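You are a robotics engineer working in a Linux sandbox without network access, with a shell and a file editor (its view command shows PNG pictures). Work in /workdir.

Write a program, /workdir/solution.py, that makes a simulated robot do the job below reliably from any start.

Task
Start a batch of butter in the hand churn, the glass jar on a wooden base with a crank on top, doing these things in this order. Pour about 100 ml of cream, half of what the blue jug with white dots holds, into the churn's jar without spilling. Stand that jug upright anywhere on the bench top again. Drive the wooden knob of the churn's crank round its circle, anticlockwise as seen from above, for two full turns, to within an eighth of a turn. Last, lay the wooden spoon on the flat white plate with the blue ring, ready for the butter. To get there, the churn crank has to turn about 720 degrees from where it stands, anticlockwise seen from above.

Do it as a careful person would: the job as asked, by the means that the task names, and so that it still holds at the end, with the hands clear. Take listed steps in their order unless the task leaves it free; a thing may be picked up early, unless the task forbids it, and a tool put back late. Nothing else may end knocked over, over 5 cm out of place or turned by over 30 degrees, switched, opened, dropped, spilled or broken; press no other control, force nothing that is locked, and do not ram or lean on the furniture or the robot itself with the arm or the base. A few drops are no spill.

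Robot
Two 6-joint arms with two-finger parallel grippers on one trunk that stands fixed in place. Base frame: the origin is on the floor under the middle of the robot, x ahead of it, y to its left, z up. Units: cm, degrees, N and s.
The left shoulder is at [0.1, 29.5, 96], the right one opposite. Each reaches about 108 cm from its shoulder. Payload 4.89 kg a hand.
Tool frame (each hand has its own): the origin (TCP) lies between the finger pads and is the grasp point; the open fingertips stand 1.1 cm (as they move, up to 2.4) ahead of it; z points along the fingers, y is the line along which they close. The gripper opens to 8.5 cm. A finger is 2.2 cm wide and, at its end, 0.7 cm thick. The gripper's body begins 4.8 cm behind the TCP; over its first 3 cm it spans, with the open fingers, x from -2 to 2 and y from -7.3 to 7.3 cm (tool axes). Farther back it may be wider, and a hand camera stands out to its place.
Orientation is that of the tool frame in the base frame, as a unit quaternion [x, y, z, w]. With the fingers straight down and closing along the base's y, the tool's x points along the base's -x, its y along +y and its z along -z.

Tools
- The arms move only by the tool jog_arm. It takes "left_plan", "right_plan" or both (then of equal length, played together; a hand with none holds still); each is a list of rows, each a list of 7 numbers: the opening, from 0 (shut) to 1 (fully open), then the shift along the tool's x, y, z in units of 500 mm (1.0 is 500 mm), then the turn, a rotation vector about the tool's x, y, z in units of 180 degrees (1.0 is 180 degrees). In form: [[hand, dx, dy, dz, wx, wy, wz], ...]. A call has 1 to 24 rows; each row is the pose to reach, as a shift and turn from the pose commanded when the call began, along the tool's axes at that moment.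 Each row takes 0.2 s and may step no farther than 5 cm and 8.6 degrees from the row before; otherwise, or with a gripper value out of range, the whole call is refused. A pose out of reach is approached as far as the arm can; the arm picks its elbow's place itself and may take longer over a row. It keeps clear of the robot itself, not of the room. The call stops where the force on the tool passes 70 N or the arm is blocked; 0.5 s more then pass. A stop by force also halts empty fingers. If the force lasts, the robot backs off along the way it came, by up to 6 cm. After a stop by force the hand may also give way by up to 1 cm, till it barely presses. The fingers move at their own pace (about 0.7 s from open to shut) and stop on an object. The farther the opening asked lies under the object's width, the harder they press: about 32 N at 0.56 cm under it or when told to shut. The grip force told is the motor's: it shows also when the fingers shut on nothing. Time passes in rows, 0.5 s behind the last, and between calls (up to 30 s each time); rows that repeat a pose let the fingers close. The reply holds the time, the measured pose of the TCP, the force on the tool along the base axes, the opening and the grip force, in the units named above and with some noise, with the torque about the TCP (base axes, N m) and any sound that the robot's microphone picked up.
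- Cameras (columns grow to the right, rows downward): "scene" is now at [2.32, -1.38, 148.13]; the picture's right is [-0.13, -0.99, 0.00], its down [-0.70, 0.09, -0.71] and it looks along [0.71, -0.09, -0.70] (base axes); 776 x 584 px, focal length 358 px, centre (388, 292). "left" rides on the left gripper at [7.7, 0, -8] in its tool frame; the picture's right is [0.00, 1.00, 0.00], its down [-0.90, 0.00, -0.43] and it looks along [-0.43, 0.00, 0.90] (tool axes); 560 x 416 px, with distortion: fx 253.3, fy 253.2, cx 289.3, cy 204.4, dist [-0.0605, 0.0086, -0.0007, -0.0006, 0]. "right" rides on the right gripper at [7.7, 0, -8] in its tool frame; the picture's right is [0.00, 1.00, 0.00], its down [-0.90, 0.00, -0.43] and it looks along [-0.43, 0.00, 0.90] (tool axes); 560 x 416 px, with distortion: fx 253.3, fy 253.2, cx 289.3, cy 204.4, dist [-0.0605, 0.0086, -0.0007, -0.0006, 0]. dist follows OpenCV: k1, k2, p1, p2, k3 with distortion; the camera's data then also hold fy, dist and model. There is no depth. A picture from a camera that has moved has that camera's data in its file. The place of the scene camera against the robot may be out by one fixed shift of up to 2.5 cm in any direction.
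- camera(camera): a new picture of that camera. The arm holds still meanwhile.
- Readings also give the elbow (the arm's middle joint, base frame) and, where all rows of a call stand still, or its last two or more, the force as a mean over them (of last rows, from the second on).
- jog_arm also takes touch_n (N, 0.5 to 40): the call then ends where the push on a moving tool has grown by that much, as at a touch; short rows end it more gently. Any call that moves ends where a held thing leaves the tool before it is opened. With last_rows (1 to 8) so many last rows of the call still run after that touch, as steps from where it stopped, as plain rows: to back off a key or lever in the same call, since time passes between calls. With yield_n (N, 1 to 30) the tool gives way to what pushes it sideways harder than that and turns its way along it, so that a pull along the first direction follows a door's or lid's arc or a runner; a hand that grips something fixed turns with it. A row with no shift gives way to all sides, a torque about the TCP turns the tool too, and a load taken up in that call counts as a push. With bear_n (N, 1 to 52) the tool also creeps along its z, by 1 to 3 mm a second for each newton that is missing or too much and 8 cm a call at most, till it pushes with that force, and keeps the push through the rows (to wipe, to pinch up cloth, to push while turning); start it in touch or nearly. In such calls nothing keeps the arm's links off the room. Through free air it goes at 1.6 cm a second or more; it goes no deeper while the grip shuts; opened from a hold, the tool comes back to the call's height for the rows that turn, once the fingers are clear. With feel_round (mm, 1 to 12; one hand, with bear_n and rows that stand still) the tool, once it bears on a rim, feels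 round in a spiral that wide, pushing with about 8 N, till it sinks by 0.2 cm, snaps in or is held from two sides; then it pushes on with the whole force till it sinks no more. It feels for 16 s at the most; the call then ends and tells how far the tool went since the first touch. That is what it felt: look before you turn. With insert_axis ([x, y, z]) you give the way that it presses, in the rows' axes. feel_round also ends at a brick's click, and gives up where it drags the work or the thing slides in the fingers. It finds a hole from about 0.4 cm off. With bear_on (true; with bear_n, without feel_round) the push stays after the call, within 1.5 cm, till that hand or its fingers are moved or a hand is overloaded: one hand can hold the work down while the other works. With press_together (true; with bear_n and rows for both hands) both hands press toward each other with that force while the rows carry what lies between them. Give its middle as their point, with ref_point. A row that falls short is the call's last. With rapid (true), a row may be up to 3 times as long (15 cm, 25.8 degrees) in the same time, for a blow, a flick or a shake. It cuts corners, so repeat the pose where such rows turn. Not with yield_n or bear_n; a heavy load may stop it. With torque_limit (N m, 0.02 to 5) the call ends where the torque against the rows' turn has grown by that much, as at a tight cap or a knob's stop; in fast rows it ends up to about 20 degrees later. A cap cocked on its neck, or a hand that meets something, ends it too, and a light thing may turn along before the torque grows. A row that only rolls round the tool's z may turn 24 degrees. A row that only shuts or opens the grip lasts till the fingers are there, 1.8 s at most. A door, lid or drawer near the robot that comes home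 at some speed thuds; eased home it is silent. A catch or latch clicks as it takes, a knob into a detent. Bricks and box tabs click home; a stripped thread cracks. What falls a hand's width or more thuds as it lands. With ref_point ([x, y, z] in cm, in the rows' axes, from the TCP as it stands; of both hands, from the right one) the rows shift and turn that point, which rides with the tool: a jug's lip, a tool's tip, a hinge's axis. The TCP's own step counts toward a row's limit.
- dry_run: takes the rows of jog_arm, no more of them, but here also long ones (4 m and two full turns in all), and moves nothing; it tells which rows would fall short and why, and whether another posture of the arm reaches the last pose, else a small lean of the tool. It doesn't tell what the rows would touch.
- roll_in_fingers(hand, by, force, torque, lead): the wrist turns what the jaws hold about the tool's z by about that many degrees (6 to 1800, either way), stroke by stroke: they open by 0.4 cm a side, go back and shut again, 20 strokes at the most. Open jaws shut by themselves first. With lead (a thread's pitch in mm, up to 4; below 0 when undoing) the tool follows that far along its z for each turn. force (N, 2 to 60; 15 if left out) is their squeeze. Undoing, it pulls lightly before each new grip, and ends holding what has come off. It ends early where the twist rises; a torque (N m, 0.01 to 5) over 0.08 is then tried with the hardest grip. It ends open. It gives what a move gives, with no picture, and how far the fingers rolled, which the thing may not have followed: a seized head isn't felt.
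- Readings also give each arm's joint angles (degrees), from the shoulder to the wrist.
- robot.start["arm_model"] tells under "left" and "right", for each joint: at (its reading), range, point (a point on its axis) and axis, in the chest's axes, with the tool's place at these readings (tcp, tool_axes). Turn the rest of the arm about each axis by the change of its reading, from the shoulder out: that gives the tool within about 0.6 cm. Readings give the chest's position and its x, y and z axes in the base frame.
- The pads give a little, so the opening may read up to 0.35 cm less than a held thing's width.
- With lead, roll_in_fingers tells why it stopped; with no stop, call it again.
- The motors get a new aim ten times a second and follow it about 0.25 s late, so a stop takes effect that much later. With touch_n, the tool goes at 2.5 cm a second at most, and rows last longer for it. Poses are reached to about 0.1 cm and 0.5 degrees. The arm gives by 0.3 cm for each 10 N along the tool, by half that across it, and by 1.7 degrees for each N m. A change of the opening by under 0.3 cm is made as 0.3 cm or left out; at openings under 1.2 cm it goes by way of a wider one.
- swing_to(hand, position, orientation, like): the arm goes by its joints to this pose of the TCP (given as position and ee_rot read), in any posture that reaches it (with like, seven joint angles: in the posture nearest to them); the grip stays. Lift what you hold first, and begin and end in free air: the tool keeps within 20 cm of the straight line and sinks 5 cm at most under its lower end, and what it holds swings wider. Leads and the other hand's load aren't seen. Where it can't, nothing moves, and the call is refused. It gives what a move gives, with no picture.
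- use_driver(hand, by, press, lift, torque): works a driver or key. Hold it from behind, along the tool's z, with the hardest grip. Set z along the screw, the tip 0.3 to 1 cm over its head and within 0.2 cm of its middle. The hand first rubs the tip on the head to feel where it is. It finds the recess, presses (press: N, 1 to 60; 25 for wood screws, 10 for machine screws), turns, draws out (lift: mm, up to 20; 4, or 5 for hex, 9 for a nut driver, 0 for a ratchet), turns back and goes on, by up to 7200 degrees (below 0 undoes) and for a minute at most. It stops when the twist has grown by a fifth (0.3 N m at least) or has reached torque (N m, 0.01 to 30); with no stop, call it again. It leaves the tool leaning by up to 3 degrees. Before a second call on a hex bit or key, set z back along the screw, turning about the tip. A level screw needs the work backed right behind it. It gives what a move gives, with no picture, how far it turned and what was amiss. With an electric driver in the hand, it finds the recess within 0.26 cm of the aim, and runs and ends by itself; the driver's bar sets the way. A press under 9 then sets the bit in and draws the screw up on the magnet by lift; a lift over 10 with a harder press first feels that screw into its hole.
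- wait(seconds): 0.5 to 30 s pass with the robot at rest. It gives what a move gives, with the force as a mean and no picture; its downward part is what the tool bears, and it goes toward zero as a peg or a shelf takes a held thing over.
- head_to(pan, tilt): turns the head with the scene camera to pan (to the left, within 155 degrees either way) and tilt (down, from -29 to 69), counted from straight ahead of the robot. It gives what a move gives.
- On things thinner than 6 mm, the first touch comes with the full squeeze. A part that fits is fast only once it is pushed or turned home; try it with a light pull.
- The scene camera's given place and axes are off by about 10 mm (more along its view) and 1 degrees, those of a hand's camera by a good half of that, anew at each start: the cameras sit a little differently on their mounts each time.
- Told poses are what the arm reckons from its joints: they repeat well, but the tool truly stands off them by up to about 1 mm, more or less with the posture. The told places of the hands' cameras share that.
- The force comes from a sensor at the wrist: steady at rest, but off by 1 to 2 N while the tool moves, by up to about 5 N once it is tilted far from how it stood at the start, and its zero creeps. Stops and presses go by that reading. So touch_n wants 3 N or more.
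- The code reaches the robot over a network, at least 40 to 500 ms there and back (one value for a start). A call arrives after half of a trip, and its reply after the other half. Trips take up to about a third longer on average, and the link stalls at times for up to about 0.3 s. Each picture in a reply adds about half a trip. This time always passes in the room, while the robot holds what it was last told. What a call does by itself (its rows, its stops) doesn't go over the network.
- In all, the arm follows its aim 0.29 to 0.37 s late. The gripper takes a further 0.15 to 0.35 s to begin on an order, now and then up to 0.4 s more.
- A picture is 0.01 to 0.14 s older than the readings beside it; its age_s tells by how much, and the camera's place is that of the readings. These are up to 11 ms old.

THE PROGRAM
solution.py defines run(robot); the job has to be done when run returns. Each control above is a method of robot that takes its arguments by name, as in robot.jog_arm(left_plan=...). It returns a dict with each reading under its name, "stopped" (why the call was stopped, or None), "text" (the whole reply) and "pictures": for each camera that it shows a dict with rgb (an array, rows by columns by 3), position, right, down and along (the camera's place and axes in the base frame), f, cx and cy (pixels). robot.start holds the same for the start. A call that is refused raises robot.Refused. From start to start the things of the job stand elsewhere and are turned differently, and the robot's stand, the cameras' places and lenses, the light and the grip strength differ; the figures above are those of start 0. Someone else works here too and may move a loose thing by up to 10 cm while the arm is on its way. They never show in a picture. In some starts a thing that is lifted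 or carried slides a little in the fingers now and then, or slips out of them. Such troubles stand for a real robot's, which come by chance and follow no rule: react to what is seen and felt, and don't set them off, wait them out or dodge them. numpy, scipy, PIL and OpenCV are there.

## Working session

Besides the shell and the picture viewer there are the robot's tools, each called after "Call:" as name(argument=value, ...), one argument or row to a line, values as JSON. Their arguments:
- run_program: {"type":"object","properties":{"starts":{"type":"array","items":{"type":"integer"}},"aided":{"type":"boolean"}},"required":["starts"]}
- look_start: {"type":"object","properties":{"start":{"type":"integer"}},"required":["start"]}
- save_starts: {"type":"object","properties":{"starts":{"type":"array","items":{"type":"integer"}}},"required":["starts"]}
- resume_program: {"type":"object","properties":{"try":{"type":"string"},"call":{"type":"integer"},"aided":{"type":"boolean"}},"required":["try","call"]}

Start 0 reads:
time: 0.0
left_position: [36.6, 12.8, 127.2]
left_ee_rot: [0.0, 1.0, 0.0, 0.0]
left_force: [0.0, 0.0, 0.0]
left_wrist_torque: [0.0, 0.0, 0.0]
left_grip_width: 8.53
left_gripper_force: 0.1
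left_joint angles: [25.2, -9.1, 0.0, 79.1, 70.0, 90.0, 25.2]
left_elbow: [-0.4, 44.18, 137.99]
right_position: [34.11, -18.52, 132.57]
right_ee_rot: [0.001, 1.0, 0.001, -0.001]
right_force: [0.0, 0.0, 0.0]
right_wrist_torque: [0.0, 0.0, 0.0]
right_grip_width: 8.53
right_gripper_force: 0.0
right_joint angles: [18.3, -13.5, 0.0, 73.8, 60.2, 89.9, 18.4]
right_elbow: [-3.69, -44.5, 137.28]
chest position: [-0.02, -0.01, 95.99]
chest axes: [[1.0, 0.0, 0.0], [0.0, 1.0, 0.0], [0.0, 0.0, 1.0]]
head pan, tilt: [-7.2, 44.7]
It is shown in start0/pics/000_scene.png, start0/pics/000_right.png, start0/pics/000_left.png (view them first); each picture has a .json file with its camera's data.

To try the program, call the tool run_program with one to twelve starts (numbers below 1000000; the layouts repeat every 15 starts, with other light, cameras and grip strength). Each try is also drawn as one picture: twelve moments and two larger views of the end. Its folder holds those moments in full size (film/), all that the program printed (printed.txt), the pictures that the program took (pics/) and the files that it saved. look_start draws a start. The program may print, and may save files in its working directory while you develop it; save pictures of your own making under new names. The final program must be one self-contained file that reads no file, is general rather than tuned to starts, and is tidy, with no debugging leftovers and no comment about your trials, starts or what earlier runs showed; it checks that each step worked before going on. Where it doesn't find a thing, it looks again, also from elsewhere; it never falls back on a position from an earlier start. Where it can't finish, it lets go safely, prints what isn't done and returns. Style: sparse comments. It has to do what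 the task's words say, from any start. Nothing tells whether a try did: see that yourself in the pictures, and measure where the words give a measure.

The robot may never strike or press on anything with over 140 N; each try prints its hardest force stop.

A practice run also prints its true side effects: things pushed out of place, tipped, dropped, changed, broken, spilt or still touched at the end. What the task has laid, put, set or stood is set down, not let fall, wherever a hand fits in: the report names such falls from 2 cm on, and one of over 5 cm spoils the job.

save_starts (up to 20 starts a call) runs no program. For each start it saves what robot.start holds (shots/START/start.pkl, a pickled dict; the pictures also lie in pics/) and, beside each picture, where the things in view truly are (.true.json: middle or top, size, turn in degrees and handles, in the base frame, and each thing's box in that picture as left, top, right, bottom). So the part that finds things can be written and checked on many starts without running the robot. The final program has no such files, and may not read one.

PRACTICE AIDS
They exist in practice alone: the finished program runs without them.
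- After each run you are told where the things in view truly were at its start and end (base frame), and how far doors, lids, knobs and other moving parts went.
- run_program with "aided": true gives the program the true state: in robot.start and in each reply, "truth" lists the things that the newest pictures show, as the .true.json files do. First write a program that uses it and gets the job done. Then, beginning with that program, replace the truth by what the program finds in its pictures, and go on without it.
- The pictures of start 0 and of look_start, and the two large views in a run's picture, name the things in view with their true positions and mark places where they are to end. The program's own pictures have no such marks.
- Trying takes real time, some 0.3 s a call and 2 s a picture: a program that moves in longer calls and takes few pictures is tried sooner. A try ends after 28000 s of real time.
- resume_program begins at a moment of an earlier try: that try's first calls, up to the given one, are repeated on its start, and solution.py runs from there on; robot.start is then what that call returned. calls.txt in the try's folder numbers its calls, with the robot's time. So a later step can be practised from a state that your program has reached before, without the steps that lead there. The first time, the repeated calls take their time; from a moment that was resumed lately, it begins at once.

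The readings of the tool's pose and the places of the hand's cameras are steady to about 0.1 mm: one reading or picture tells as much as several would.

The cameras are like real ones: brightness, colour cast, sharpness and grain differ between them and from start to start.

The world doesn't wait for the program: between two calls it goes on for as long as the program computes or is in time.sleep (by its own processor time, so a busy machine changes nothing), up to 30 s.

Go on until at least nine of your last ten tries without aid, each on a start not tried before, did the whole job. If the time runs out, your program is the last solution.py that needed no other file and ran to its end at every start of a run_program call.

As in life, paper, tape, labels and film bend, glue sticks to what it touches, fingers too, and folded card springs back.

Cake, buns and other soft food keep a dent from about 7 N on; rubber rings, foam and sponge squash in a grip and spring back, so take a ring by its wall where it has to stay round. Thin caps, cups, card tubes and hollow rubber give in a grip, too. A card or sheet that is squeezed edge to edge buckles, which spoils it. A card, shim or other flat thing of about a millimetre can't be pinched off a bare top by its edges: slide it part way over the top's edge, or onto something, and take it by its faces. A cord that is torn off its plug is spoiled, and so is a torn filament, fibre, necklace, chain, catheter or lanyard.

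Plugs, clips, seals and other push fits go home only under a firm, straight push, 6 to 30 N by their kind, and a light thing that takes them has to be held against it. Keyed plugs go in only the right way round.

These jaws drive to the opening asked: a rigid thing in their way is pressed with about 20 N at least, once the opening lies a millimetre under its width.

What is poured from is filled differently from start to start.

```bash
cd /workdir; ls -laR . | head -50; cat start0/pics/*.json; nproc; free -g; python -V; pip list 2>/dev/null
```

```text
.:
total 16
drwxr-xr-x  4 agent agent 4096 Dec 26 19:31 .
drwxr-xr-x 22 root  root  4096 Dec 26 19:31 ..
drwxr-xr-x  2 agent agent 4096 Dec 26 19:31 pics
drwxr-xr-x  3 agent agent 4096 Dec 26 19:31 start0

./pics:
total 8
drwxr-xr-x 2 agent agent 4096 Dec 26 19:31 .
drwxr-xr-x 4 agent agent 4096 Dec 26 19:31 ..

./start0:
total 12
drwxr-xr-x 3 agent agent 4096 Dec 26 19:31 .
drwxr-xr-x 4 agent agent 4096 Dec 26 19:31 ..
drwxr-xr-x 2 agent agent 4096 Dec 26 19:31 pics

./start0/pics:
total 1384
drwxr-xr-x 2 agent agent   4096 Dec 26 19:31 .
drwxr-xr-x 3 agent agent   4096 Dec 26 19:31 ..
-rw-r--r-- 1 agent agent    272 Jan  1  1970 000_left.json
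-rw-r--r-- 1 agent agent 314987 Jan  1  1970 000_left.png
-rw-r--r-- 1 agent agent    273 Jan  1  1970 000_right.json
-rw-r--r-- 1 agent agent 333591 Jan  1  1970 000_right.png
-rw-r--r-- 1 agent agent    195 Jan  1  1970 000_scene.json
-rw-r--r-- 1 agent agent 744606 Jan  1  1970 000_scene.png
{"position": [28.92, 12.74, 135.13], "right": [-0.001, 1.0, 0.0005], "down": [0.9026, 0.0006, 0.4305], "along": [0.4305, 0.0009, -0.9026], "f": 253.3, "cx": 289.3, "cy": 204.4, "fy": 253.2, "dist": [-0.0605, 0.0086, -0.0007, -0.0006, 0], "model": "radial", "age_s": 0.054}{"position": [26.38, -18.48, 140.48], "right": [0.0005, 1.0, 0.0015], "down": [0.9031, -0.001, 0.4295], "along": [0.4295, 0.0012, -0.9031], "f": 253.3, "cx": 289.3, "cy": 204.4, "fy": 253.2, "dist": [-0.0605, 0.0086, -0.0007, -0.0006, 0], "model": "radial", "age_s": 0.046}{"position": [2.32, -1.38, 148.13], "right": [-0.1261, -0.992, 0.0], "down": [-0.6974, 0.0886, -0.7111], "along": [0.7055, -0.0897, -0.7031], "f": 358.5, "cx": 388.0, "cy": 292.0, "age_s": 0.028}2
               total        used        free      shared  buff/cache   available
Mem:               3           0           3           0           0           3
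Swap:              0           0           0
Python 3.13.15
```

View /workdir/start0/pics/000_scene.png

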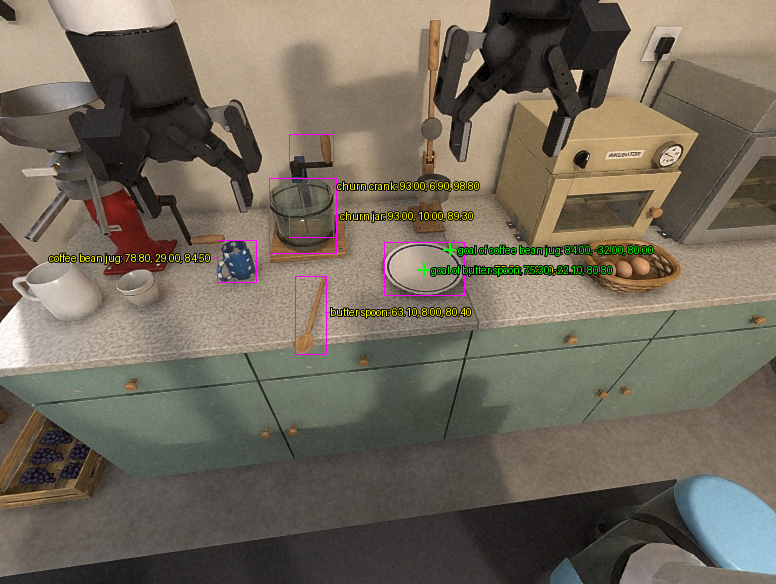

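View /workdir/start0/pics/000_right.png

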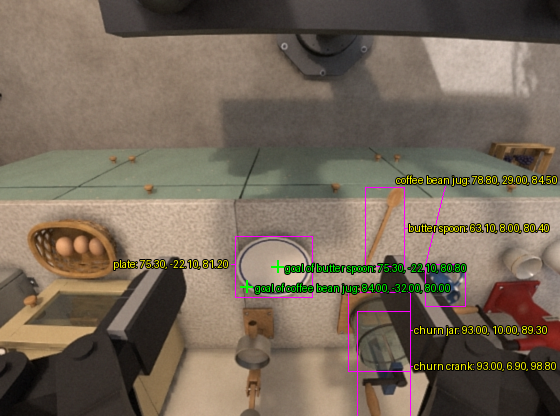

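View /workdir/start0/pics/000_left.png

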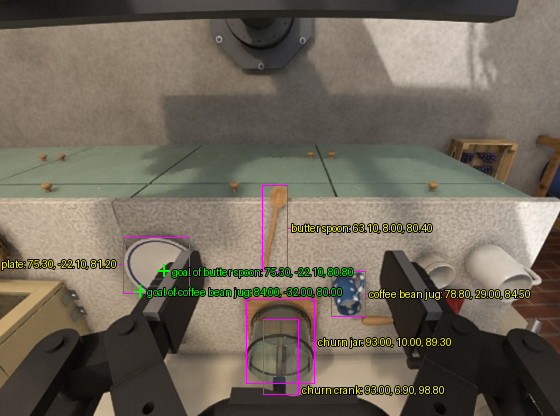

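Call:
save_starts(
  starts=[0,1,2,3,4,5,6,7,8,9,10,11,12,13,14,15,16,17,18,19],
)

```text
shots/0: start.pkl, pics/000_scene.true.json, pics/000_right.true.json, pics/000_left.true.json
shots/1: start.pkl, pics/000_scene.true.json, pics/000_right.true.json, pics/000_left.true.json
shots/2: start.pkl, pics/000_scene.true.json, pics/000_right.true.json, pics/000_left.true.json
shots/3: start.pkl, pics/000_scene.true.json, pics/000_right.true.json, pics/000_left.true.json
shots/4: start.pkl, pics/000_scene.true.json, pics/000_right.true.json, pics/000_left.true.json
shots/5: start.pkl, pics/000_scene.true.json, pics/000_right.true.json, pics/000_left.true.json
shots/6: start.pkl, pics/000_scene.true.json, pics/000_right.true.json, pics/000_left.true.json
shots/7: start.pkl, pics/000_scene.true.json, pics/000_right.true.json, pics/000_left.true.json
shots/8: start.pkl, pics/000_scene.true.json, pics/000_right.true.json, pics/000_left.true.json
shots/9: start.pkl, pics/000_scene.true.json, pics/000_right.true.json, pics/000_left.true.json
shots/10: start.pkl, pics/000_scene.true.json, pics/000_right.true.json, pics/000_left.true.json
shots/11: start.pkl, pics/000_scene.true.json, pics/000_right.true.json, pics/000_left.true.json
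shots/12: start.pkl, pics/000_scene.true.json, pics/000_right.true.json, pics/000_left.true.json
shots/13: start.pkl, pics/000_scene.true.json, pics/000_right.true.json, pics/000_left.true.json
shots/14: start.pkl, pics/000_scene.true.json, pics/000_right.true.json, pics/000_left.true.json
shots/15: start.pkl, pics/000_scene.true.json, pics/000_right.true.json, pics/000_left.true.json
shots/16: start.pkl, pics/000_scene.true.json, pics/000_right.true.json, pics/000_left.true.json
shots/17: start.pkl, pics/000_scene.true.json, pics/000_right.true.json, pics/000_left.true.json
shots/18: start.pkl, pics/000_scene.true.json, pics/000_right.true.json, pics/000_left.true.json
shots/19: start.pkl, pics/000_scene.true.json, pics/000_right.true.json, pics/000_left.true.json
```

```bash
cd /workdir; cat shots/0/pics/000_scene.true.json; echo; python -c "
import pickle
d=pickle.load(open('shots/0/start.pkl','rb'))
for k,v in d.items():
    if k=='pictures':
        for c,p in v.items(): print(c,{a:(b if a!='rgb' else b.shape) for a,b in p.items()})
    else: print(k,repr(v))
"; python -c "import numpy,scipy,cv2,PIL;print(numpy.__version__,scipy.__version__,cv2.__version__,PIL.__version__)"; python -c "import matplotlib" ; python -c "import torch"; python -c "import sklearn"; which gcc g++
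```

```text
{"time_s": 0.0, "things": [{"name": "coffee bean jug", "centre": [78.8, 29.0, 84.5], "size": [12.0, 6.8, 9.0], "yaw": 155.0, "tilt": 0, "foot_top_z": [80.0, 89.0], "handles": [[74.1, 31.2, 85.4]], "box": [217, 240, 256, 282]}, {"name": "churn jar", "centre": [93.0, 10.0, 89.3], "size": [17.0, 17.0, 15.0], "yaw": -90.0, "tilt": 0, "foot_top_z": [81.8, 96.8], "box": [269, 178, 336, 253]}, {"name": "dairy bench", "top": [84.0, -32.0, 80.0], "size": [224.0, 54.0], "yaw": -90.0}, {"name": "churn crank", "centre": [93.0, 6.9, 98.8], "handles": [[93.0, 1.5, 109.0]], "moves": "turns", "axis": [0.0, 0.0, 1.0], "pivot": [93.0, 10.0, 102.3], "now": 0.0, "shut_open": [0.0, 360.0], "box": [289, 134, 333, 237]}, {"name": "butter spoon", "centre": [63.1, 8.0, 80.4], "size": [26.0, 4.2, 0.8], "yaw": 169.0, "tilt": 0, "foot_top_z": [80.0, 80.8], "box": [295, 276, 326, 354]}, {"name": "plate", "centre": [75.3, -22.1, 81.2], "size": [22.0, 22.0, 2.4], "yaw": -110.0, "tilt": 0, "foot_top_z": [80.0, 82.4], "box": [384, 242, 464, 295]}]}
stopped None
text 'time: 0.0\nleft_position: [36.6, 12.8, 127.2]\nleft_ee_rot: [0.0, 1.0, 0.0, 0.0]\nleft_force: [0.0, 0.0, 0.0]\nleft_wrist_torque: [0.0, 0.0, 0.0]\nleft_grip_width: 8.53\nleft_gripper_force: 0.1\nleft_joint angles: [25.2, -9.1, 0.0, 79.1, 70.0, 90.0, 25.2]\nleft_elbow: [-0.4, 44.18, 137.99]\nright_position: [34.11, -18.52, 132.57]\nright_ee_rot: [0.001, 1.0, 0.001, -0.001]\nright_force: [0.0, 0.0, 0.0]\nright_wrist_torque: [0.0, 0.0, 0.0]\nright_grip_width: 8.53\nright_gripper_force: 0.0\nright_joint angles: [18.3, -13.5, 0.0, 73.8, 60.2, 89.9, 18.4]\nright_elbow: [-3.69, -44.5, 137.28]\nchest position: [-0.02, -0.01, 95.99]\nchest axes: [[1.0, 0.0, 0.0], [0.0, 1.0, 0.0], [0.0, 0.0, 1.0]]\nhead pan, tilt: [-7.2, 44.7]'
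time 0.0
left_position [36.6, 12.8, 127.2]
left_ee_rot [0.0, 1.0, 0.0, 0.0]
left_force [0.0, 0.0, 0.0]
left_wrist_torque [0.0, 0.0, 0.0]
left_grip_width 8.53
left_gripper_force 0.1
left_joint angles [25.2, -9.1, 0.0, 79.1, 70.0, 90.0, 25.2]
left_elbow [-0.4, 44.18, 137.99]
right_position [34.11, -18.52, 132.57]
right_ee_rot [0.001, 1.0, 0.001, -0.001]
right_force [0.0, 0.0, 0.0]
right_wrist_torque [0.0, 0.0, 0.0]
right_grip_width 8.53
right_gripper_force 0.0
right_joint angles [18.3, -13.5, 0.0, 73.8, 60.2, 89.9, 18.4]
right_elbow [-3.69, -44.5, 137.28]
chest position [-0.02, -0.01, 95.99]
chest axes [[1.0, 0.0, 0.0], [0.0, 1.0, 0.0], [0.0, 0.0, 1.0]]
head pan, tilt [-7.2, 44.7]
scene {'position': array([  2.32,  -1.38, 148.13]), 'right': array([-0.1261, -0.992 ,  0.    ]), 'down': array([-0.6974,  0.0886, -0.7111]), 'along': array([ 0.7055, -0.0897, -0.7031]), 'f': 358.5, 'cx': 388.0, 'cy': 292.0, 'age_s': 0.028, 'rgb': (584, 776, 3)}
right {'position': array([ 26.38, -18.48, 140.48]), 'right': array([5.0e-04, 1.0e+00, 1.5e-03]), 'down': array([ 0.9031, -0.001 ,  0.4295]), 'along': array([ 0.4295,  0.0012, -0.9031]), 'f': 253.3, 'cx': 289.3, 'cy': 204.4, 'fy': 253.2, 'dist': array([-0.0605,  0.0086, -0.0007, -0.0006,  0.    ]), 'model': 'radial', 'age_s': 0.046, 'rgb': (416, 560, 3)}
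left {'position': array([ 28.92,  12.74, 135.13]), 'right': array([-1.e-03,  1.e+00,  5.e-04]), 'down': array([9.026e-01, 6.000e-04, 4.305e-01]), 'along': array([ 4.305e-01,  9.000e-04, -9.026e-01]), 'f': 253.3, 'cx': 289.3, 'cy': 204.4, 'fy': 253.2, 'dist': array([-0.0605,  0.0086, -0.0007, -0.0006,  0.    ]), 'model': 'radial', 'age_s': 0.054, 'rgb': (416, 560, 3)}
arm_model {'left': {'at': [25.21, -9.1, 0.0, 79.09, 70.0, 90.03, 25.21], 'range': [[-170.0, 170.0], [-95.0, 112.0], [0.0, 0.0], [2.0, 164.0], [-66.0, 273.0], [-170.0, 170.0], [-175.0, 175.0]], 'point': [[6.0, 42.0, 0.0], [0.12, 29.51, 0.0], [0.12, 29.51, 0.0], [-0.38, 44.23, 41.96], [32.94, 28.54, 55.38], [27.53, 17.05, 55.38], [36.58, 12.79, 45.38]], 'axis': [[0.0, 0.0, -1.0], [0.426, 0.9047, 0.0], [0.0, 0.0, 0.0], [0.426, 0.9047, 0.0], [-0.426, -0.9047, 0.0], [0.9047, -0.426, 0.0002], [-0.0003, -0.0003, 1.0]], 'slides': [False, False, False, False, False, False, False], 'tcp': [36.59, 12.8, 31.18], 'tool_axes': [[-1.0, 0.0, -0.0003], [0.0, 1.0, 0.0003], [0.0003, 0.0003, -1.0]]}, 'right': {'at': [18.33, -13.54, 0.0, 73.76, 60.19, 89.91, 18.39], 'range': [[-170.0, 170.0], [-95.0, 112.0], [0.0, 0.0], [2.0, 164.0], [-66.0, 273.0], [-170.0, 170.0], [-175.0, 175.0]], 'point': [[6.0, -42.0, 0.0], [1.66, -28.9, 0.0], [1.66, -28.9, 0.0], [-3.66, -44.46, 41.32], [28.63, -33.77, 60.79], [24.64, -21.71, 60.79], [34.12, -18.55, 50.78]], 'axis': [[0.0, 0.0, 1.0], [-0.3145, 0.9493, 0.0], [0.0, 0.0, 0.0], [-0.3145, 0.9493, 0.0], [0.3145, -0.9493, 0.0], [-0.9493, -0.3145, 0.0005], [-0.0009, 0.0013, -1.0]], 'slides': [False, False, False, False, False, False, False], 'tcp': [34.11, -18.53, 36.58], 'tool_axes': [[-1.0, 0.001, 0.0009], [0.0011, 1.0, 0.0013], [-0.0009, 0.0013, -1.0]]}}
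2.3.5 1.16.1 4.12.0 12.3.0Traceback (most recent call last):
  File "<string>", line 1, in <module>
    import matplotlib
ModuleNotFoundError: No module named 'matplotlib'
Traceback (most recent call last):
  File "<string>", line 1, in <module>
    import torch
ModuleNotFoundError: No module named 'torch'
Traceback (most recent call last):
  File "<string>", line 1, in <module>
    import sklearn
ModuleNotFoundError: No module named 'sklearn'
which: no gcc in (/usr/local/sbin:/usr/local/bin:/usr/sbin:/usr/bin:/sbin:/bin)
which: no g++ in (/usr/local/sbin:/usr/local/bin:/usr/sbin:/usr/bin:/sbin:/bin)
```

```bash
cd /workdir; python -c "
import json,pickle
for s in range(20):
    t=json.load(open(f'shots/{s}/pics/000_scene.true.json'))
    d=pickle.load(open(f'shots/{s}/start.pkl','rb'))
    print(s, d['left_position'], d['right_position'], d['head pan, tilt'], d['chest position'])
    L=t if isinstance(t,list) else t.get('things',t)
    for o in L: print('   ',{k:v for k,v in o.items() if k not in('box',)})
" | head -150
```

```text
0 [36.6, 12.8, 127.2] [34.11, -18.52, 132.57] [-7.2, 44.7] [-0.02, -0.01, 95.99]
    {'name': 'coffee bean jug', 'centre': [78.8, 29.0, 84.5], 'size': [12.0, 6.8, 9.0], 'yaw': 155.0, 'tilt': 0, 'foot_top_z': [80.0, 89.0], 'handles': [[74.1, 31.2, 85.4]]}
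    {'name': 'churn jar', 'centre': [93.0, 10.0, 89.3], 'size': [17.0, 17.0, 15.0], 'yaw': -90.0, 'tilt': 0, 'foot_top_z': [81.8, 96.8]}
    {'name': 'dairy bench', 'top': [84.0, -32.0, 80.0], 'size': [224.0, 54.0], 'yaw': -90.0}
    {'name': 'churn crank', 'centre': [93.0, 6.9, 98.8], 'handles': [[93.0, 1.5, 109.0]], 'moves': 'turns', 'axis': [0.0, 0.0, 1.0], 'pivot': [93.0, 10.0, 102.3], 'now': 0.0, 'shut_open': [0.0, 360.0]}
    {'name': 'butter spoon', 'centre': [63.1, 8.0, 80.4], 'size': [26.0, 4.2, 0.8], 'yaw': 169.0, 'tilt': 0, 'foot_top_z': [80.0, 80.8]}
    {'name': 'plate', 'centre': [75.3, -22.1, 81.2], 'size': [22.0, 22.0, 2.4], 'yaw': -110.0, 'tilt': 0, 'foot_top_z': [80.0, 82.4]}
1 [35.59, 15.51, 131.29] [35.17, -16.39, 127.71] [12.5, 34.7] [0.0, 0.02, 96.0]
    {'name': 'coffee bean jug', 'centre': [68.3, 32.5, 84.5], 'size': [12.0, 6.8, 9.0], 'yaw': 71.0, 'tilt': 0, 'foot_top_z': [80.0, 89.0], 'handles': [[70.0, 37.4, 85.4]]}
    {'name': 'churn jar', 'centre': [83.0, 10.0, 89.3], 'size': [17.0, 17.0, 15.0], 'yaw': -90.0, 'tilt': 0, 'foot_top_z': [81.8, 96.8]}
    {'name': 'dairy bench', 'top': [74.0, -32.0, 80.0], 'size': [224.0, 54.0], 'yaw': -90.0}
    {'name': 'churn crank', 'centre': [83.0, 6.9, 98.8], 'handles': [[83.0, 1.5, 109.0]], 'moves': 'turns', 'axis': [0.0, 0.0, 1.0], 'pivot': [83.0, 10.0, 102.3], 'now': 0.0, 'shut_open': [0.0, 360.0]}
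    {'name': 'butter spoon', 'centre': [58.2, 9.5, 80.4], 'size': [26.0, 4.2, 0.8], 'yaw': 136.0, 'tilt': 0, 'foot_top_z': [80.0, 80.8]}
    {'name': 'plate', 'centre': [71.6, -16.5, 81.2], 'size': [22.0, 22.0, 2.4], 'yaw': -174.0, 'tilt': 0, 'foot_top_z': [80.0, 82.4]}
2 [42.94, 20.2, 124.58] [44.29, -17.06, 124.48] [4.0, 32.6] [0.0, -0.01, 95.98]
    {'name': 'coffee bean jug', 'centre': [57.9, 25.7, 84.5], 'size': [12.0, 6.8, 9.0], 'yaw': 86.0, 'tilt': 0, 'foot_top_z': [80.0, 89.0], 'handles': [[58.3, 30.9, 85.4]]}
    {'name': 'churn jar', 'centre': [93.0, 10.0, 89.3], 'size': [17.0, 17.0, 15.0], 'yaw': -90.0, 'tilt': 0, 'foot_top_z': [81.8, 96.8]}
    {'name': 'dairy bench', 'top': [84.0, -32.0, 80.0], 'size': [224.0, 54.0], 'yaw': -90.0}
    {'name': 'churn crank', 'centre': [93.0, 6.9, 98.8], 'handles': [[93.0, 1.5, 109.0]], 'moves': 'turns', 'axis': [0.0, 0.0, 1.0], 'pivot': [93.0, 10.0, 102.3], 'now': 0.0, 'shut_open': [0.0, 360.0]}
    {'name': 'butter spoon', 'centre': [61.9, 8.3, 80.4], 'size': [26.0, 4.2, 0.8], 'yaw': 39.0, 'tilt': 0, 'foot_top_z': [80.0, 80.8]}
    {'name': 'plate', 'centre': [79.0, -24.8, 81.2], 'size': [22.0, 22.0, 2.4], 'yaw': 154.0, 'tilt': 0, 'foot_top_z': [80.0, 82.4]}
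3 [52.11, 20.63, 119.94] [34.58, -17.53, 129.69] [-5.6, 43.8] [0.01, -0.0, 96.0]
    {'name': 'coffee bean jug', 'centre': [81.3, 33.0, 84.5], 'size': [12.0, 6.8, 9.0], 'yaw': -141.0, 'tilt': 0, 'foot_top_z': [80.0, 89.0], 'handles': [[77.3, 29.7, 85.4]]}
    {'name': 'churn jar', 'centre': [88.0, 15.0, 89.3], 'size': [17.0, 17.0, 15.0], 'yaw': -90.0, 'tilt': 0, 'foot_top_z': [81.8, 96.8]}
    {'name': 'dairy bench', 'top': [79.0, -27.0, 80.0], 'size': [224.0, 54.0], 'yaw': -90.0}
    {'name': 'churn crank', 'centre': [88.0, 11.9, 98.8], 'handles': [[88.0, 6.5, 109.0]], 'moves': 'turns', 'axis': [0.0, 0.0, 1.0], 'pivot': [88.0, 15.0, 102.3], 'now': 0.0, 'shut_open': [0.0, 360.0]}
    {'name': 'butter spoon', 'centre': [60.5, 13.4, 80.4], 'size': [26.0, 4.2, 0.8], 'yaw': 171.0, 'tilt': 0, 'foot_top_z': [80.0, 80.8]}
    {'name': 'plate', 'centre': [65.0, -24.8, 81.2], 'size': [22.0, 22.0, 2.4], 'yaw': -122.0, 'tilt': 0, 'foot_top_z': [80.0, 82.4]}
4 [32.88, 20.59, 130.28] [36.11, -14.23, 127.39] [3.4, 34.0] [0.01, -0.01, 96.0]
    {'name': 'coffee bean jug', 'centre': [53.6, 42.5, 84.5], 'size': [12.0, 6.8, 9.0], 'yaw': 85.0, 'tilt': 0, 'foot_top_z': [80.0, 89.0], 'handles': [[54.0, 47.7, 85.4]]}
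    {'name': 'churn jar', 'centre': [88.0, 15.0, 89.3], 'size': [17.0, 17.0, 15.0], 'yaw': -90.0, 'tilt': 0, 'foot_top_z': [81.8, 96.8]}
    {'name': 'dairy bench', 'top': [79.0, -27.0, 80.0], 'size': [224.0, 54.0], 'yaw': -90.0}
    {'name': 'churn crank', 'centre': [88.0, 11.9, 98.8], 'handles': [[88.0, 6.5, 109.0]], 'moves': 'turns', 'axis': [0.0, 0.0, 1.0], 'pivot': [88.0, 15.0, 102.3], 'now': 0.0, 'shut_open': [0.0, 360.0]}
    {'name': 'butter spoon', 'centre': [69.7, 36.5, 80.4], 'size': [26.0, 4.2, 0.8], 'yaw': -123.0, 'tilt': 0, 'foot_top_z': [80.0, 80.8]}
    {'name': 'plate', 'centre': [80.8, -7.6, 81.2], 'size': [22.0, 22.0, 2.4], 'yaw': 64.0, 'tilt': 0, 'foot_top_z': [80.0, 82.4]}
5 [44.73, 15.82, 123.56] [33.72, -19.18, 131.57] [5.3, 38.8] [-0.03, -0.01, 96.0]
    {'name': 'coffee bean jug', 'centre': [86.2, 24.9, 84.5], 'size': [12.0, 6.8, 9.0], 'yaw': 36.0, 'tilt': 0, 'foot_top_z': [80.0, 89.0], 'handles': [[90.4, 27.9, 85.4]]}
    {'name': 'churn jar', 'centre': [93.0, 5.0, 89.3], 'size': [17.0, 17.0, 15.0], 'yaw': -90.0, 'tilt': 0, 'foot_top_z': [81.8, 96.8]}
    {'name': 'dairy bench', 'top': [84.0, -37.0, 80.0], 'size': [224.0, 54.0], 'yaw': -90.0}
    {'name': 'churn crank', 'centre': [93.0, 1.9, 98.8], 'handles': [[93.0, -3.5, 109.0]], 'moves': 'turns', 'axis': [0.0, 0.0, 1.0], 'pivot': [93.0, 5.0, 102.3], 'now': 0.0, 'shut_open': [0.0, 360.0]}
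    {'name': 'butter spoon', 'centre': [59.3, 33.8, 80.4], 'size': [26.0, 4.2, 0.8], 'yaw': 106.0, 'tilt': 0, 'foot_top_z': [80.0, 80.8]}
    {'name': 'plate', 'centre': [69.2, -33.9, 81.2], 'size': [22.0, 22.0, 2.4], 'yaw': -119.0, 'tilt': 0, 'foot_top_z': [80.0, 82.4]}
6 [35.27, 16.14, 129.44] [43.24, -19.49, 123.13] [11.5, 39.9] [0.01, 0.0, 96.01]
    {'name': 'coffee bean jug', 'centre': [57.3, 32.0, 84.5], 'size': [12.0, 6.8, 9.0], 'yaw': 28.0, 'tilt': 0, 'foot_top_z': [80.0, 89.0], 'handles': [[61.9, 34.5, 85.4]]}
    {'name': 'churn jar', 'centre': [83.0, 15.0, 89.3], 'size': [17.0, 17.0, 15.0], 'yaw': -90.0, 'tilt': 0, 'foot_top_z': [81.8, 96.8]}
    {'name': 'dairy bench', 'top': [74.0, -27.0, 80.0], 'size': [224.0, 54.0], 'yaw': -90.0}
    {'name': 'churn crank', 'centre': [83.0, 11.9, 98.8], 'handles': [[83.0, 6.5, 109.0]], 'moves': 'turns', 'axis': [0.0, 0.0, 1.0], 'pivot': [83.0, 15.0, 102.3], 'now': 0.0, 'shut_open': [0.0, 360.0]}
    {'name': 'butter spoon', 'centre': [55.5, 13.6, 80.4], 'size': [26.0, 4.2, 0.8], 'yaw': 18.0, 'tilt': 0, 'foot_top_z': [80.0, 80.8]}
    {'name': 'plate', 'centre': [73.6, -8.6, 81.2], 'size': [22.0, 22.0, 2.4], 'yaw': 179.0, 'tilt': 0, 'foot_top_z': [80.0, 82.4]}
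7 [36.31, 13.65, 129.6] [44.34, -16.71, 124.54] [-1.4, 35.3] [-0.01, 0.0, 95.99]
    {'name': 'coffee bean jug', 'centre': [75.6, 33.6, 84.5], 'size': [12.0, 6.8, 9.0], 'yaw': -67.0, 'tilt': 0, 'foot_top_z': [80.0, 89.0], 'handles': [[77.7, 28.9, 85.4]]}
    {'name': 'churn jar', 'centre': [93.0, 10.0, 89.3], 'size': [17.0, 17.0, 15.0], 'yaw': -90.0, 'tilt': 0, 'foot_top_z': [81.8, 96.8]}
    {'name': 'dairy bench', 'top': [84.0, -32.0, 80.0], 'size': [224.0, 54.0], 'yaw': -90.0}
    {'name': 'churn crank', 'centre': [93.0, 6.9, 98.8], 'handles': [[93.0, 1.5, 109.0]], 'moves': 'turns', 'axis': [0.0, 0.0, 1.0], 'pivot': [93.0, 10.0, 102.3], 'now': 0.0, 'shut_open': [0.0, 360.0]}
    {'name': 'butter spoon', 'centre': [63.7, 8.4, 80.4], 'size': [26.0, 4.2, 0.8], 'yaw': -2.0, 'tilt': 0, 'foot_top_z': [80.0, 80.8]}
    {'name': 'plate', 'centre': [88.7, -12.0, 81.2], 'size': [22.0, 22.0, 2.4], 'yaw': 79.0, 'tilt': 0, 'foot_top_z': [80.0, 82.4]}
8 [41.9, 22.25, 127.3] [44.54, -16.45, 124.06] [14.1, 38.1] [0.0, 0.0, 96.0]
    {'name': 'coffee bean jug', 'centre': [70.4, 39.2, 84.5], 'size': [12.0, 6.8, 9.0], 'yaw': 144.0, 'tilt': 0, 'foot_top_z': [80.0, 89.0], 'handles': [[66.1, 42.3, 85.4]]}
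    {'name': 'churn jar', 'centre': [88.0, 10.0, 89.3], 'size': [17.0, 17.0, 15.0], 'yaw': -90.0, 'tilt': 0, 'foot_top_z': [81.8, 96.8]}
    {'name': 'dairy bench', 'top': [79.0, -32.0, 80.0], 'size': [224.0, 54.0], 'yaw': -90.0}
    {'name': 'churn crank', 'centre': [88.0, 6.9, 98.8], 'handles': [[88.0, 1.5, 109.0]], 'moves': 'turns', 'axis': [0.0, 0.0, 1.0], 'pivot': [88.0, 10.0, 102.3], 'now': 0.0, 'shut_open': [0.0, 360.0]}
    {'name': 'butter spoon', 'centre': [62.3, 24.8, 80.4], 'size': [26.0, 4.2, 0.8], 'yaw': 10.0, 'tilt': 0, 'foot_top_z': [80.0, 80.8]}
    {'name': 'plate', 'centre': [61.0, -6.8, 81.2], 'size': [22.0, 22.0, 2.4], 'yaw': 25.0, 'tilt': 0, 'foot_top_z': [80.0, 82.4]}
9 [36.59, 12.82, 125.61] [34.51, -17.76, 132.22] [-2.8, 41.0] [0.01, -0.01, 96.01]
    {'name': 'coffee bean jug', 'centre': [82.4, 32.9, 84.5], 'size': [12.0, 6.8, 9.0], 'yaw': -144.0, 'tilt': 0, 'foot_top_z': [80.0, 89.0], 'handles': [[78.2, 29.8, 85.4]]}
    {'name': 'churn jar', 'centre': [93.0, 10.0, 89.3], 'size': [17.0, 17.0, 15.0], 'yaw': -90.0, 'tilt': 0, 'foot_top_z': [81.8, 96.8]}
    {'name': 'dairy bench', 'top': [84.0, -32.0, 80.0], 'size': [224.0, 54.0], 'yaw': -90.0}
    {'name': 'churn crank', 'centre': [93.0, 6.9, 98.8], 'handles': [[93.0, 1.5, 109.0]], 'moves': 'turns', 'axis': [0.0, 0.0, 1.0], 'pivot': [93.0, 10.0, 102.3], 'now': 0.0, 'shut_open': [0.0, 360.0]}
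    {'name': 'butter spoon', 'centre': [59.9, 19.6, 80.4], 'size': [26.0, 4.2, 0.8], 'yaw': -84.0, 'tilt': 0, 'foot_top_z': [80.0, 80.8]}
    {'name': 'plate', 'centre': [81.9, -29.3, 81.2], 'size': [22.0, 22.0, 2.4], 'yaw': 103.0, 'tilt': 0, 'foot_top_z': [80.0, 82.4]}
10 [37.35, 10.59, 131.09] [34.56, -17.65, 128.52] [10.6, 41.5] [0.02, 0.0, 96.0]
    {'name': 'coffee bean jug', 'centre': [50.8, 38.2, 84.5], 'size': [12.0, 6.8, 9.0], 'yaw': -130.0, 'tilt': 0, 'foot_top_z': [80.0, 89.0], 'handles': [[47.4, 34.2, 85.4]]}
    {'name': 'churn jar', 'centre': [83.0, 5.0, 89.3], 'size': [17.0, 17.0, 15.0], 'yaw': -90.0, 'tilt': 0, 'foot_top_z': [81.8, 96.8]}
    {'name': 'dairy bench', 'top': [74.0, -37.0, 80.0], 'size': [224.0, 54.0], 'yaw': -90.0}
    {'name': 'churn crank', 'centre': [83.0, 1.9, 98.8], 'handles': [[83.0, -3.5, 109.0]], 'moves': 'turns', 'axis': [0.0, 0.0, 1.0], 'pivot': [83.0, 5.0, 102.3], 'now': 0.0, 'shut_open': [0.0, 360.0]}
    {'name': 'butter spoon', 'centre': [57.2, 1.8, 80.4], 'size': [26.0, 4.2, 0.8], 'yaw': -9.0, 'tilt': 0, 'foot_top_z': [80.0, 80.8]}
    {'name': 'plate', 'centre': [62.3, -23.9, 81.2], 'size': [22.0, 22.0, 2.4], 'yaw': -119.0, 'tilt': 0, 'foot_top_z': [80.0, 82.4]}
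11 [33.56, 19.48, 130.77] [36.19, -14.02, 127.31] [13.7, 37.7] [-0.0, -0.01, 95.99]
    {'name': 'coffee bean jug', 'centre': [54.6, 37.2, 84.5], 'size': [12.0, 6.8, 9.0], 'yaw': 69.0, 'tilt': 0, 'foot_top_z': [80.0, 89.0], 'handles': [[56.5, 42.1, 85.4]]}
    {'name': 'churn jar', 'centre': [88.0, 15.0, 89.3], 'size': [17.0, 17.0, 15.0], 'yaw': -90.0, 'tilt': 0, 'foot_top_z': [81.8, 96.8]}
    {'name': 'dairy bench', 'top': [79.0, -27.0, 80.0], 'size': [224.0, 54.0], 'yaw': -90.0}
    {'name': 'churn crank', 'centre': [88.0, 11.9, 98.8], 'handles': [[88.0, 6.5, 109.0]], 'moves': 'turns', 'axis': [0.0, 0.0, 1.0], 'pivot': [88.0, 15.0, 102.3], 'now': 0.0, 'shut_open': [0.0, 360.0]}
    {'name': 'butter spoon', 'centre': [71.5, 21.9, 80.4], 'size': [26.0, 4.2, 0.8], 'yaw': 79.0, 'tilt': 0, 'foot_top_z': [80.0, 80.8]}
    {'name': 'plate', 'centre': [62.9, -15.8, 81.2], 'size': [22.0, 22.0, 2.4], 'yaw': 126.0, 'tilt': 0, 'foot_top_z': [80.0, 82.4]}
12 [36.91, 11.91, 127.37] [34.48, -17.83, 132.81] [15.4, 47.6] [0.0, -0.0, 96.01]
    {'name': 'coffee bean jug', 'centre': [64.1, 4.4, 84.5], 'size': [12.0, 6.8, 9.0], 'yaw': -169.0, 'tilt': 0, 'foot_top_z': [80.0, 89.0], 'handles': [[58.9, 3.4, 85.4]]}
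    {'name': 'churn jar', 'centre': [83.0, 10.0, 89.3], 'size': [17.0, 17.0, 15.0], 'yaw': -90.0, 'tilt': 0, 'foot_top_z': [81.8, 96.8]}
    {'name': 'dairy bench', 'top': [74.0, -32.0, 80.0], 'size': [224.0, 54.0], 'yaw': -90.0}
    {'name': 'churn crank', 'centre': [83.0, 6.9, 98.8], 'handles': [[83.0, 1.5, 109.0]], 'moves': 'turns', 'axis': [0.0, 0.0, 1.0], 'pivot': [83.0, 10.0, 102.3], 'now': 0.0, 'shut_open': [0.0, 360.0]}
    {'name': 'butter spoon', 'centre': [70.5, 27.8, 80.4], 'size': [26.0, 4.2, 0.8], 'yaw': 93.0, 'tilt': 0, 'foot_top_z': [80.0, 80.8]}
    {'name': 'plate', 'centre': [68.7, -26.7, 81.2], 'size': [22.0, 22.0, 2.4], 'yaw': 72.0, 'tilt': 0, 'foot_top_z': [80.0, 82.4]}
13 [37.15, 11.12, 128.58] [36.55, -13.06, 126.89] [-5.1, 36.9] [-0.01, -0.01, 95.99]
    {'name': 'coffee bean jug', 'centre': [78.0, 25.9, 84.5], 'size': [12.0, 6.8, 9.0], 'yaw': 10.0, 'tilt': 0, 'foot_top_z': [80.0, 89.0], 'handles': [[83.2, 26.8, 85.4]]}
    {'name': 'churn jar', 'centre': [93.0, 10.0, 89.3], 'size': [17.0, 17.0, 15.0], 'yaw': -90.0, 'tilt': 0, 'foot_top_z': [81.8, 96.8]}
    {'name': 'dairy bench', 'top': [84.0, -32.0, 80.0], 'size': [224.0, 54.0], 'yaw': -90.0}
    {'name': 'churn crank', 'centre': [93.0, 6.9, 98.8], 'handles': [[93.0, 1.5, 109.0]], 'moves': 'turns', 'axis': [0.0, 0.0, 1.0], 'pivot': [93.0, 10.0, 102.3], 'now': 0.0, 'shut_open': [0.0, 360.0]}
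    {'name': 'butter spoon', 'centre': [63.0, 12.3, 80.4], 'size': [26.0, 4.2, 0.8], 'yaw': 0.0, 'tilt': 0, 'foot_top_z': [80.0, 80.8]}
    {'name': 'plate', 'centre': [70.0, -14.0, 81.2], 'size': [22.0, 22.0, 2.4], 'yaw': -102.0, 'tilt': 0, 'foot_top_z': [80.0, 82.4]}
14 [36.88, 12.1, 128.84] [43.69, -18.4, 123.68] [12.2, 35.3] [0.0, 0.01, 95.99]
    {'name': 'coffee bean jug', 'centre': [69.1, 28.4, 84.5], 'size': [12.0, 6.8, 9.0], 'yaw': -157.0, 'tilt': 0, 'foot_top_z': [80.0, 89.0], 'handles': [[64.3, 26.3, 85.4]]}
    {'name': 'churn jar', 'centre': [88.0, 5.0, 89.3], 'size': [17.0, 17.0, 15.0], 'yaw': -90.0, 'tilt': 0, 'foot_top_z': [81.8, 96.8]}
    {'name': 'dairy bench', 'top': [79.0, -37.0, 80.0], 'size': [224.0, 54.0], 'yaw': -90.0}
    {'name': 'churn crank', 'centre': [88.0, 1.9, 98.8], 'handles': [[88.0, -3.5, 109.0]], 'moves': 'turns', 'axis': [0.0, 0.0, 1.0], 'pivot': [88.0, 5.0, 102.3], 'now': 0.0, 'shut_open': [0.0, 360.0]}
    {'name': 'butter spoon', 'centre': [65.0, 9.8, 80.4], 'size': [26.0, 4.2, 0.8], 'yaw': -7.0, 'tilt': 0, 'foot_top_z': [80.0, 80.8]}
    {'name': 'plate', 'centre': [75.4, -24.4, 81.2], 'size': [22.0, 22.0, 2.4], 'yaw': -84.0, 'tilt': 0, 'foot_top_z': [80.0, 82.4]}
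15 [42.93, 20.16, 126.81] [34.01, -18.77, 132.38] [-5.3, 45.5] [-0.0, -0.02, 95.99]
    {'name': 'coffee bean jug', 'centre': [78.8, 29.0, 84.5], 'size': [12.0, 6.8, 9.0], 'yaw': 155.0, 'tilt': 0, 'foot_top_z': [80.0, 89.0], 'handles': [[74.1, 31.2, 85.4]]}
    {'name': 'churn jar', 'centre': [93.0, 10.0, 89.3], 'size': [17.0, 17.0, 15.0], 'yaw': -90.0, 'tilt': 0, 'foot_top_z': [81.8, 96.8]}
    {'name': 'dairy bench', 'top': [84.0, -32.0, 80.0], 'size': [224.0, 54.0], 'yaw': -90.0}
    {'name': 'churn crank', 'centre': [93.0, 6.9, 98.8], 'handles': [[93.0, 1.5, 109.0]], 'moves': 'turns', 'axis': [0.0, 0.0, 1.0], 'pivot': [93.0, 10.0, 102.3], 'now': 0.0, 'shut_open': [0.0, 360.0]}
    {'name': 'butter spoon', 'centre': [63.1, 8.0, 80.4], 'size': [26.0, 4.2, 0.8], 'yaw': 169.0, 'tilt': 0, 'foot_top_z': [80.0, 80.8]}
    {'name': 'plate', 'centre': [75.3, -22.1, 81.2], 'size': [22.0, 22.0, 2.4], 'yaw': -110.0, 'tilt': 0, 'foot_top_z': [80.0, 82.4]}
16 [36.8, 12.23, 127.27] [36.68, -12.57, 126.29] [20.2, 46.3] [-0.01, -0.01, 96.0]
    {'name': 'coffee bean jug', 'centre': [68.3, 32.5, 84.5], 'size': [12.0, 6.8, 9.0], 'yaw': 71.0, 'tilt': 0, 'foot_top_z': [80.0, 89.0], 'handles': [[70.0, 37.4, 85.4]]}
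    {'name': 'churn jar', 'centre': [83.0, 10.0, 89.3], 'size': [17.0, 17.0, 15.0], 'yaw': -90.0, 'tilt': 0, 'foot_top_z': [81.8, 96.8]}
    {'name': 'dairy bench', 'top': [74.0, -32.0, 80.0], 'size': [224.0, 54.0], 'yaw': -90.0}
    {'name': 'churn crank', 'centre': [83.0, 6.9, 98.8], 'handles': [[83.0, 1.5, 109.0]], 'moves': 'turns', 'axis': [0.0, 0.0, 1.0], 'pivot': [83.0, 10.0, 102.3], 'now': 0.0, 'shut_open': [0.0, 360.0]}
    {'name': 'butter spoon', 'centre': [58.2, 9.5, 80.4], 'size': [26.0, 4.2, 0.8], 'yaw': 136.0, 'tilt': 0, 'foot_top_z': [80.0, 80.8]}
    {'name': 'plate', 'centre': [71.6, -16.5, 81.2], 'size': [22.0, 22.0, 2.4], 'yaw': -174.0, 'tilt': 0, 'foot_top_z': [80.0, 82.4]}
17 [36.56, 12.9, 131.82] [42.65, -20.72, 125.84] [5.3, 40.8] [-0.0, 0.0, 95.99]
    {'name': 'coffee bean jug', 'centre': [57.9, 25.7, 84.5], 'size': [12.0, 6.8, 9.0], 'yaw': 86.0, 'tilt': 0, 'foot_top_z': [80.0, 89.0], 'handles': [[58.2, 30.9, 85.4]]}
    {'name': 'churn jar', 'centre': [93.0, 10.0, 89.3], 'size': [17.0, 17.0, 15.0], 'yaw': -90.0, 'tilt': 0, 'foot_top_z': [81.8, 96.8]}
    {'name': 'dairy bench', 'top': [84.0, -32.0, 80.0], 'size': [224.0, 54.0], 'yaw': -90.0}
    {'name': 'churn crank', 'centre': [93.0, 6.9, 98.8], 'handles': [[93.0, 1.5, 109.0]], 'moves': 'turns', 'axis': [0.0, 0.0, 1.0], 'pivot': [93.0, 10.0, 102.3], 'now': 0.0, 'shut_open': [0.0, 360.0]}
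    {'name': 'butter spoon', 'centre': [61.9, 8.3, 80.4], 'size': [26.0, 4.2, 0.8], 'yaw': 39.0, 'tilt': 0, 'foot_top_z': [80.0, 80.8]}
    {'name': 'plate', 'centre': [79.0, -24.8, 81.2], 'size': [22.0, 22.0, 2.4], 'yaw': 155.0, 'tilt': 0, 'foot_top_z': [80.0, 82.4]}
18 [36.22, 14.0, 127.53] [51.19, -22.92, 122.78] [4.5, 40.7] [-0.0, -0.01, 95.99]
    {'name': 'coffee bean jug', 'centre': [81.3, 33.0, 84.5], 'size': [12.0, 6.8, 9.0], 'yaw': -141.0, 'tilt': 0, 'foot_top_z': [80.0, 89.0], 'handles': [[77.3, 29.7, 85.4]]}
    {'name': 'churn jar', 'centre': [88.0, 15.0, 89.3], 'size': [17.0, 17.0, 15.0], 'yaw': -90.0, 'tilt': 0, 'foot_top_z': [81.8, 96.8]}
    {'name': 'dairy bench', 'top': [79.0, -27.0, 80.0], 'size': [224.0, 54.0], 'yaw': -90.0}
    {'name': 'churn crank', 'centre': [88.0, 11.9, 98.8], 'handles': [[88.0, 6.5, 109.0]], 'moves': 'turns', 'axis': [0.0, 0.0, 1.0], 'pivot': [88.0, 15.0, 102.3], 'now': 0.0, 'shut_open': [0.0, 360.0]}
    {'name': 'butter spoon', 'centre': [60.5, 13.4, 80.4], 'size': [26.0, 4.2, 0.8], 'yaw': 171.0, 'tilt': 0, 'foot_top_z': [80.0, 80.8]}
    {'name': 'plate', 'centre': [65.0, -24.8, 81.2], 'size': [22.0, 22.0, 2.4], 'yaw': -122.0, 'tilt': 0, 'foot_top_z': [80.0, 82.4]}
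19 [49.39, 26.54, 122.71] [35.83, -14.91, 131.63] [16.2, 30.0] [-0.0, -0.02, 96.02]
    {'name': 'coffee bean jug', 'centre': [53.6, 42.5, 84.5], 'size': [12.0, 6.8, 9.0], 'yaw': 85.0, 'tilt': 0, 'foot_top_z': [80.0, 89.0], 'handles': [[54.0, 47.7, 85.4]]}
    {'name': 'churn jar', 'centre': [88.0, 15.0, 89.3], 'size': [17.0, 17.0, 15.0], 'yaw': -90.0, 'tilt': 0, 'foot_top_z': [81.8, 96.8]}
    {'name': 'dairy bench', 'top': [79.0, -27.0, 80.0], 'size': [224.0, 54.0], 'yaw': -90.0}
    {'name': 'churn crank', 'centre': [88.0, 11.9, 98.8], 'handles': [[88.0, 6.5, 109.0]], 'moves': 'turns', 'axis': [0.0, 0.0, 1.0], 'pivot': [88.0, 15.0, 102.3], 'now': 0.0, 'shut_open': [0.0, 360.0]}
    {'name': 'butter spoon', 'centre': [69.7, 36.5, 80.4], 'size': [26.0, 4.2, 0.8], 'yaw': -123.0, 'tilt': 0, 'foot_top_z': [80.0, 80.8]}
    {'name': 'plate', 'centre': [80.8, -7.6, 81.2], 'size': [22.0, 22.0, 2.4], 'yaw': 64.0, 'tilt': 0, 'foot_top_z': [80.0, 82.4]}
```

```bash
cd /workdir; mkdir -p v; python -c "
import cv2,numpy as np
for g in range(0,16,4):
    ims=[cv2.imread(f'shots/{s}/pics/000_scene.png') for s in range(g,g+4)]
    for i,im in enumerate(ims): cv2.putText(im,str(g+i),(10,570),0,1,(0,255,255),2)
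    cv2.imwrite(f'v/m{g}.png',np.vstack([np.hstack(ims[:2]),np.hstack(ims[2:])]))
"
```

```text
(no output)
```

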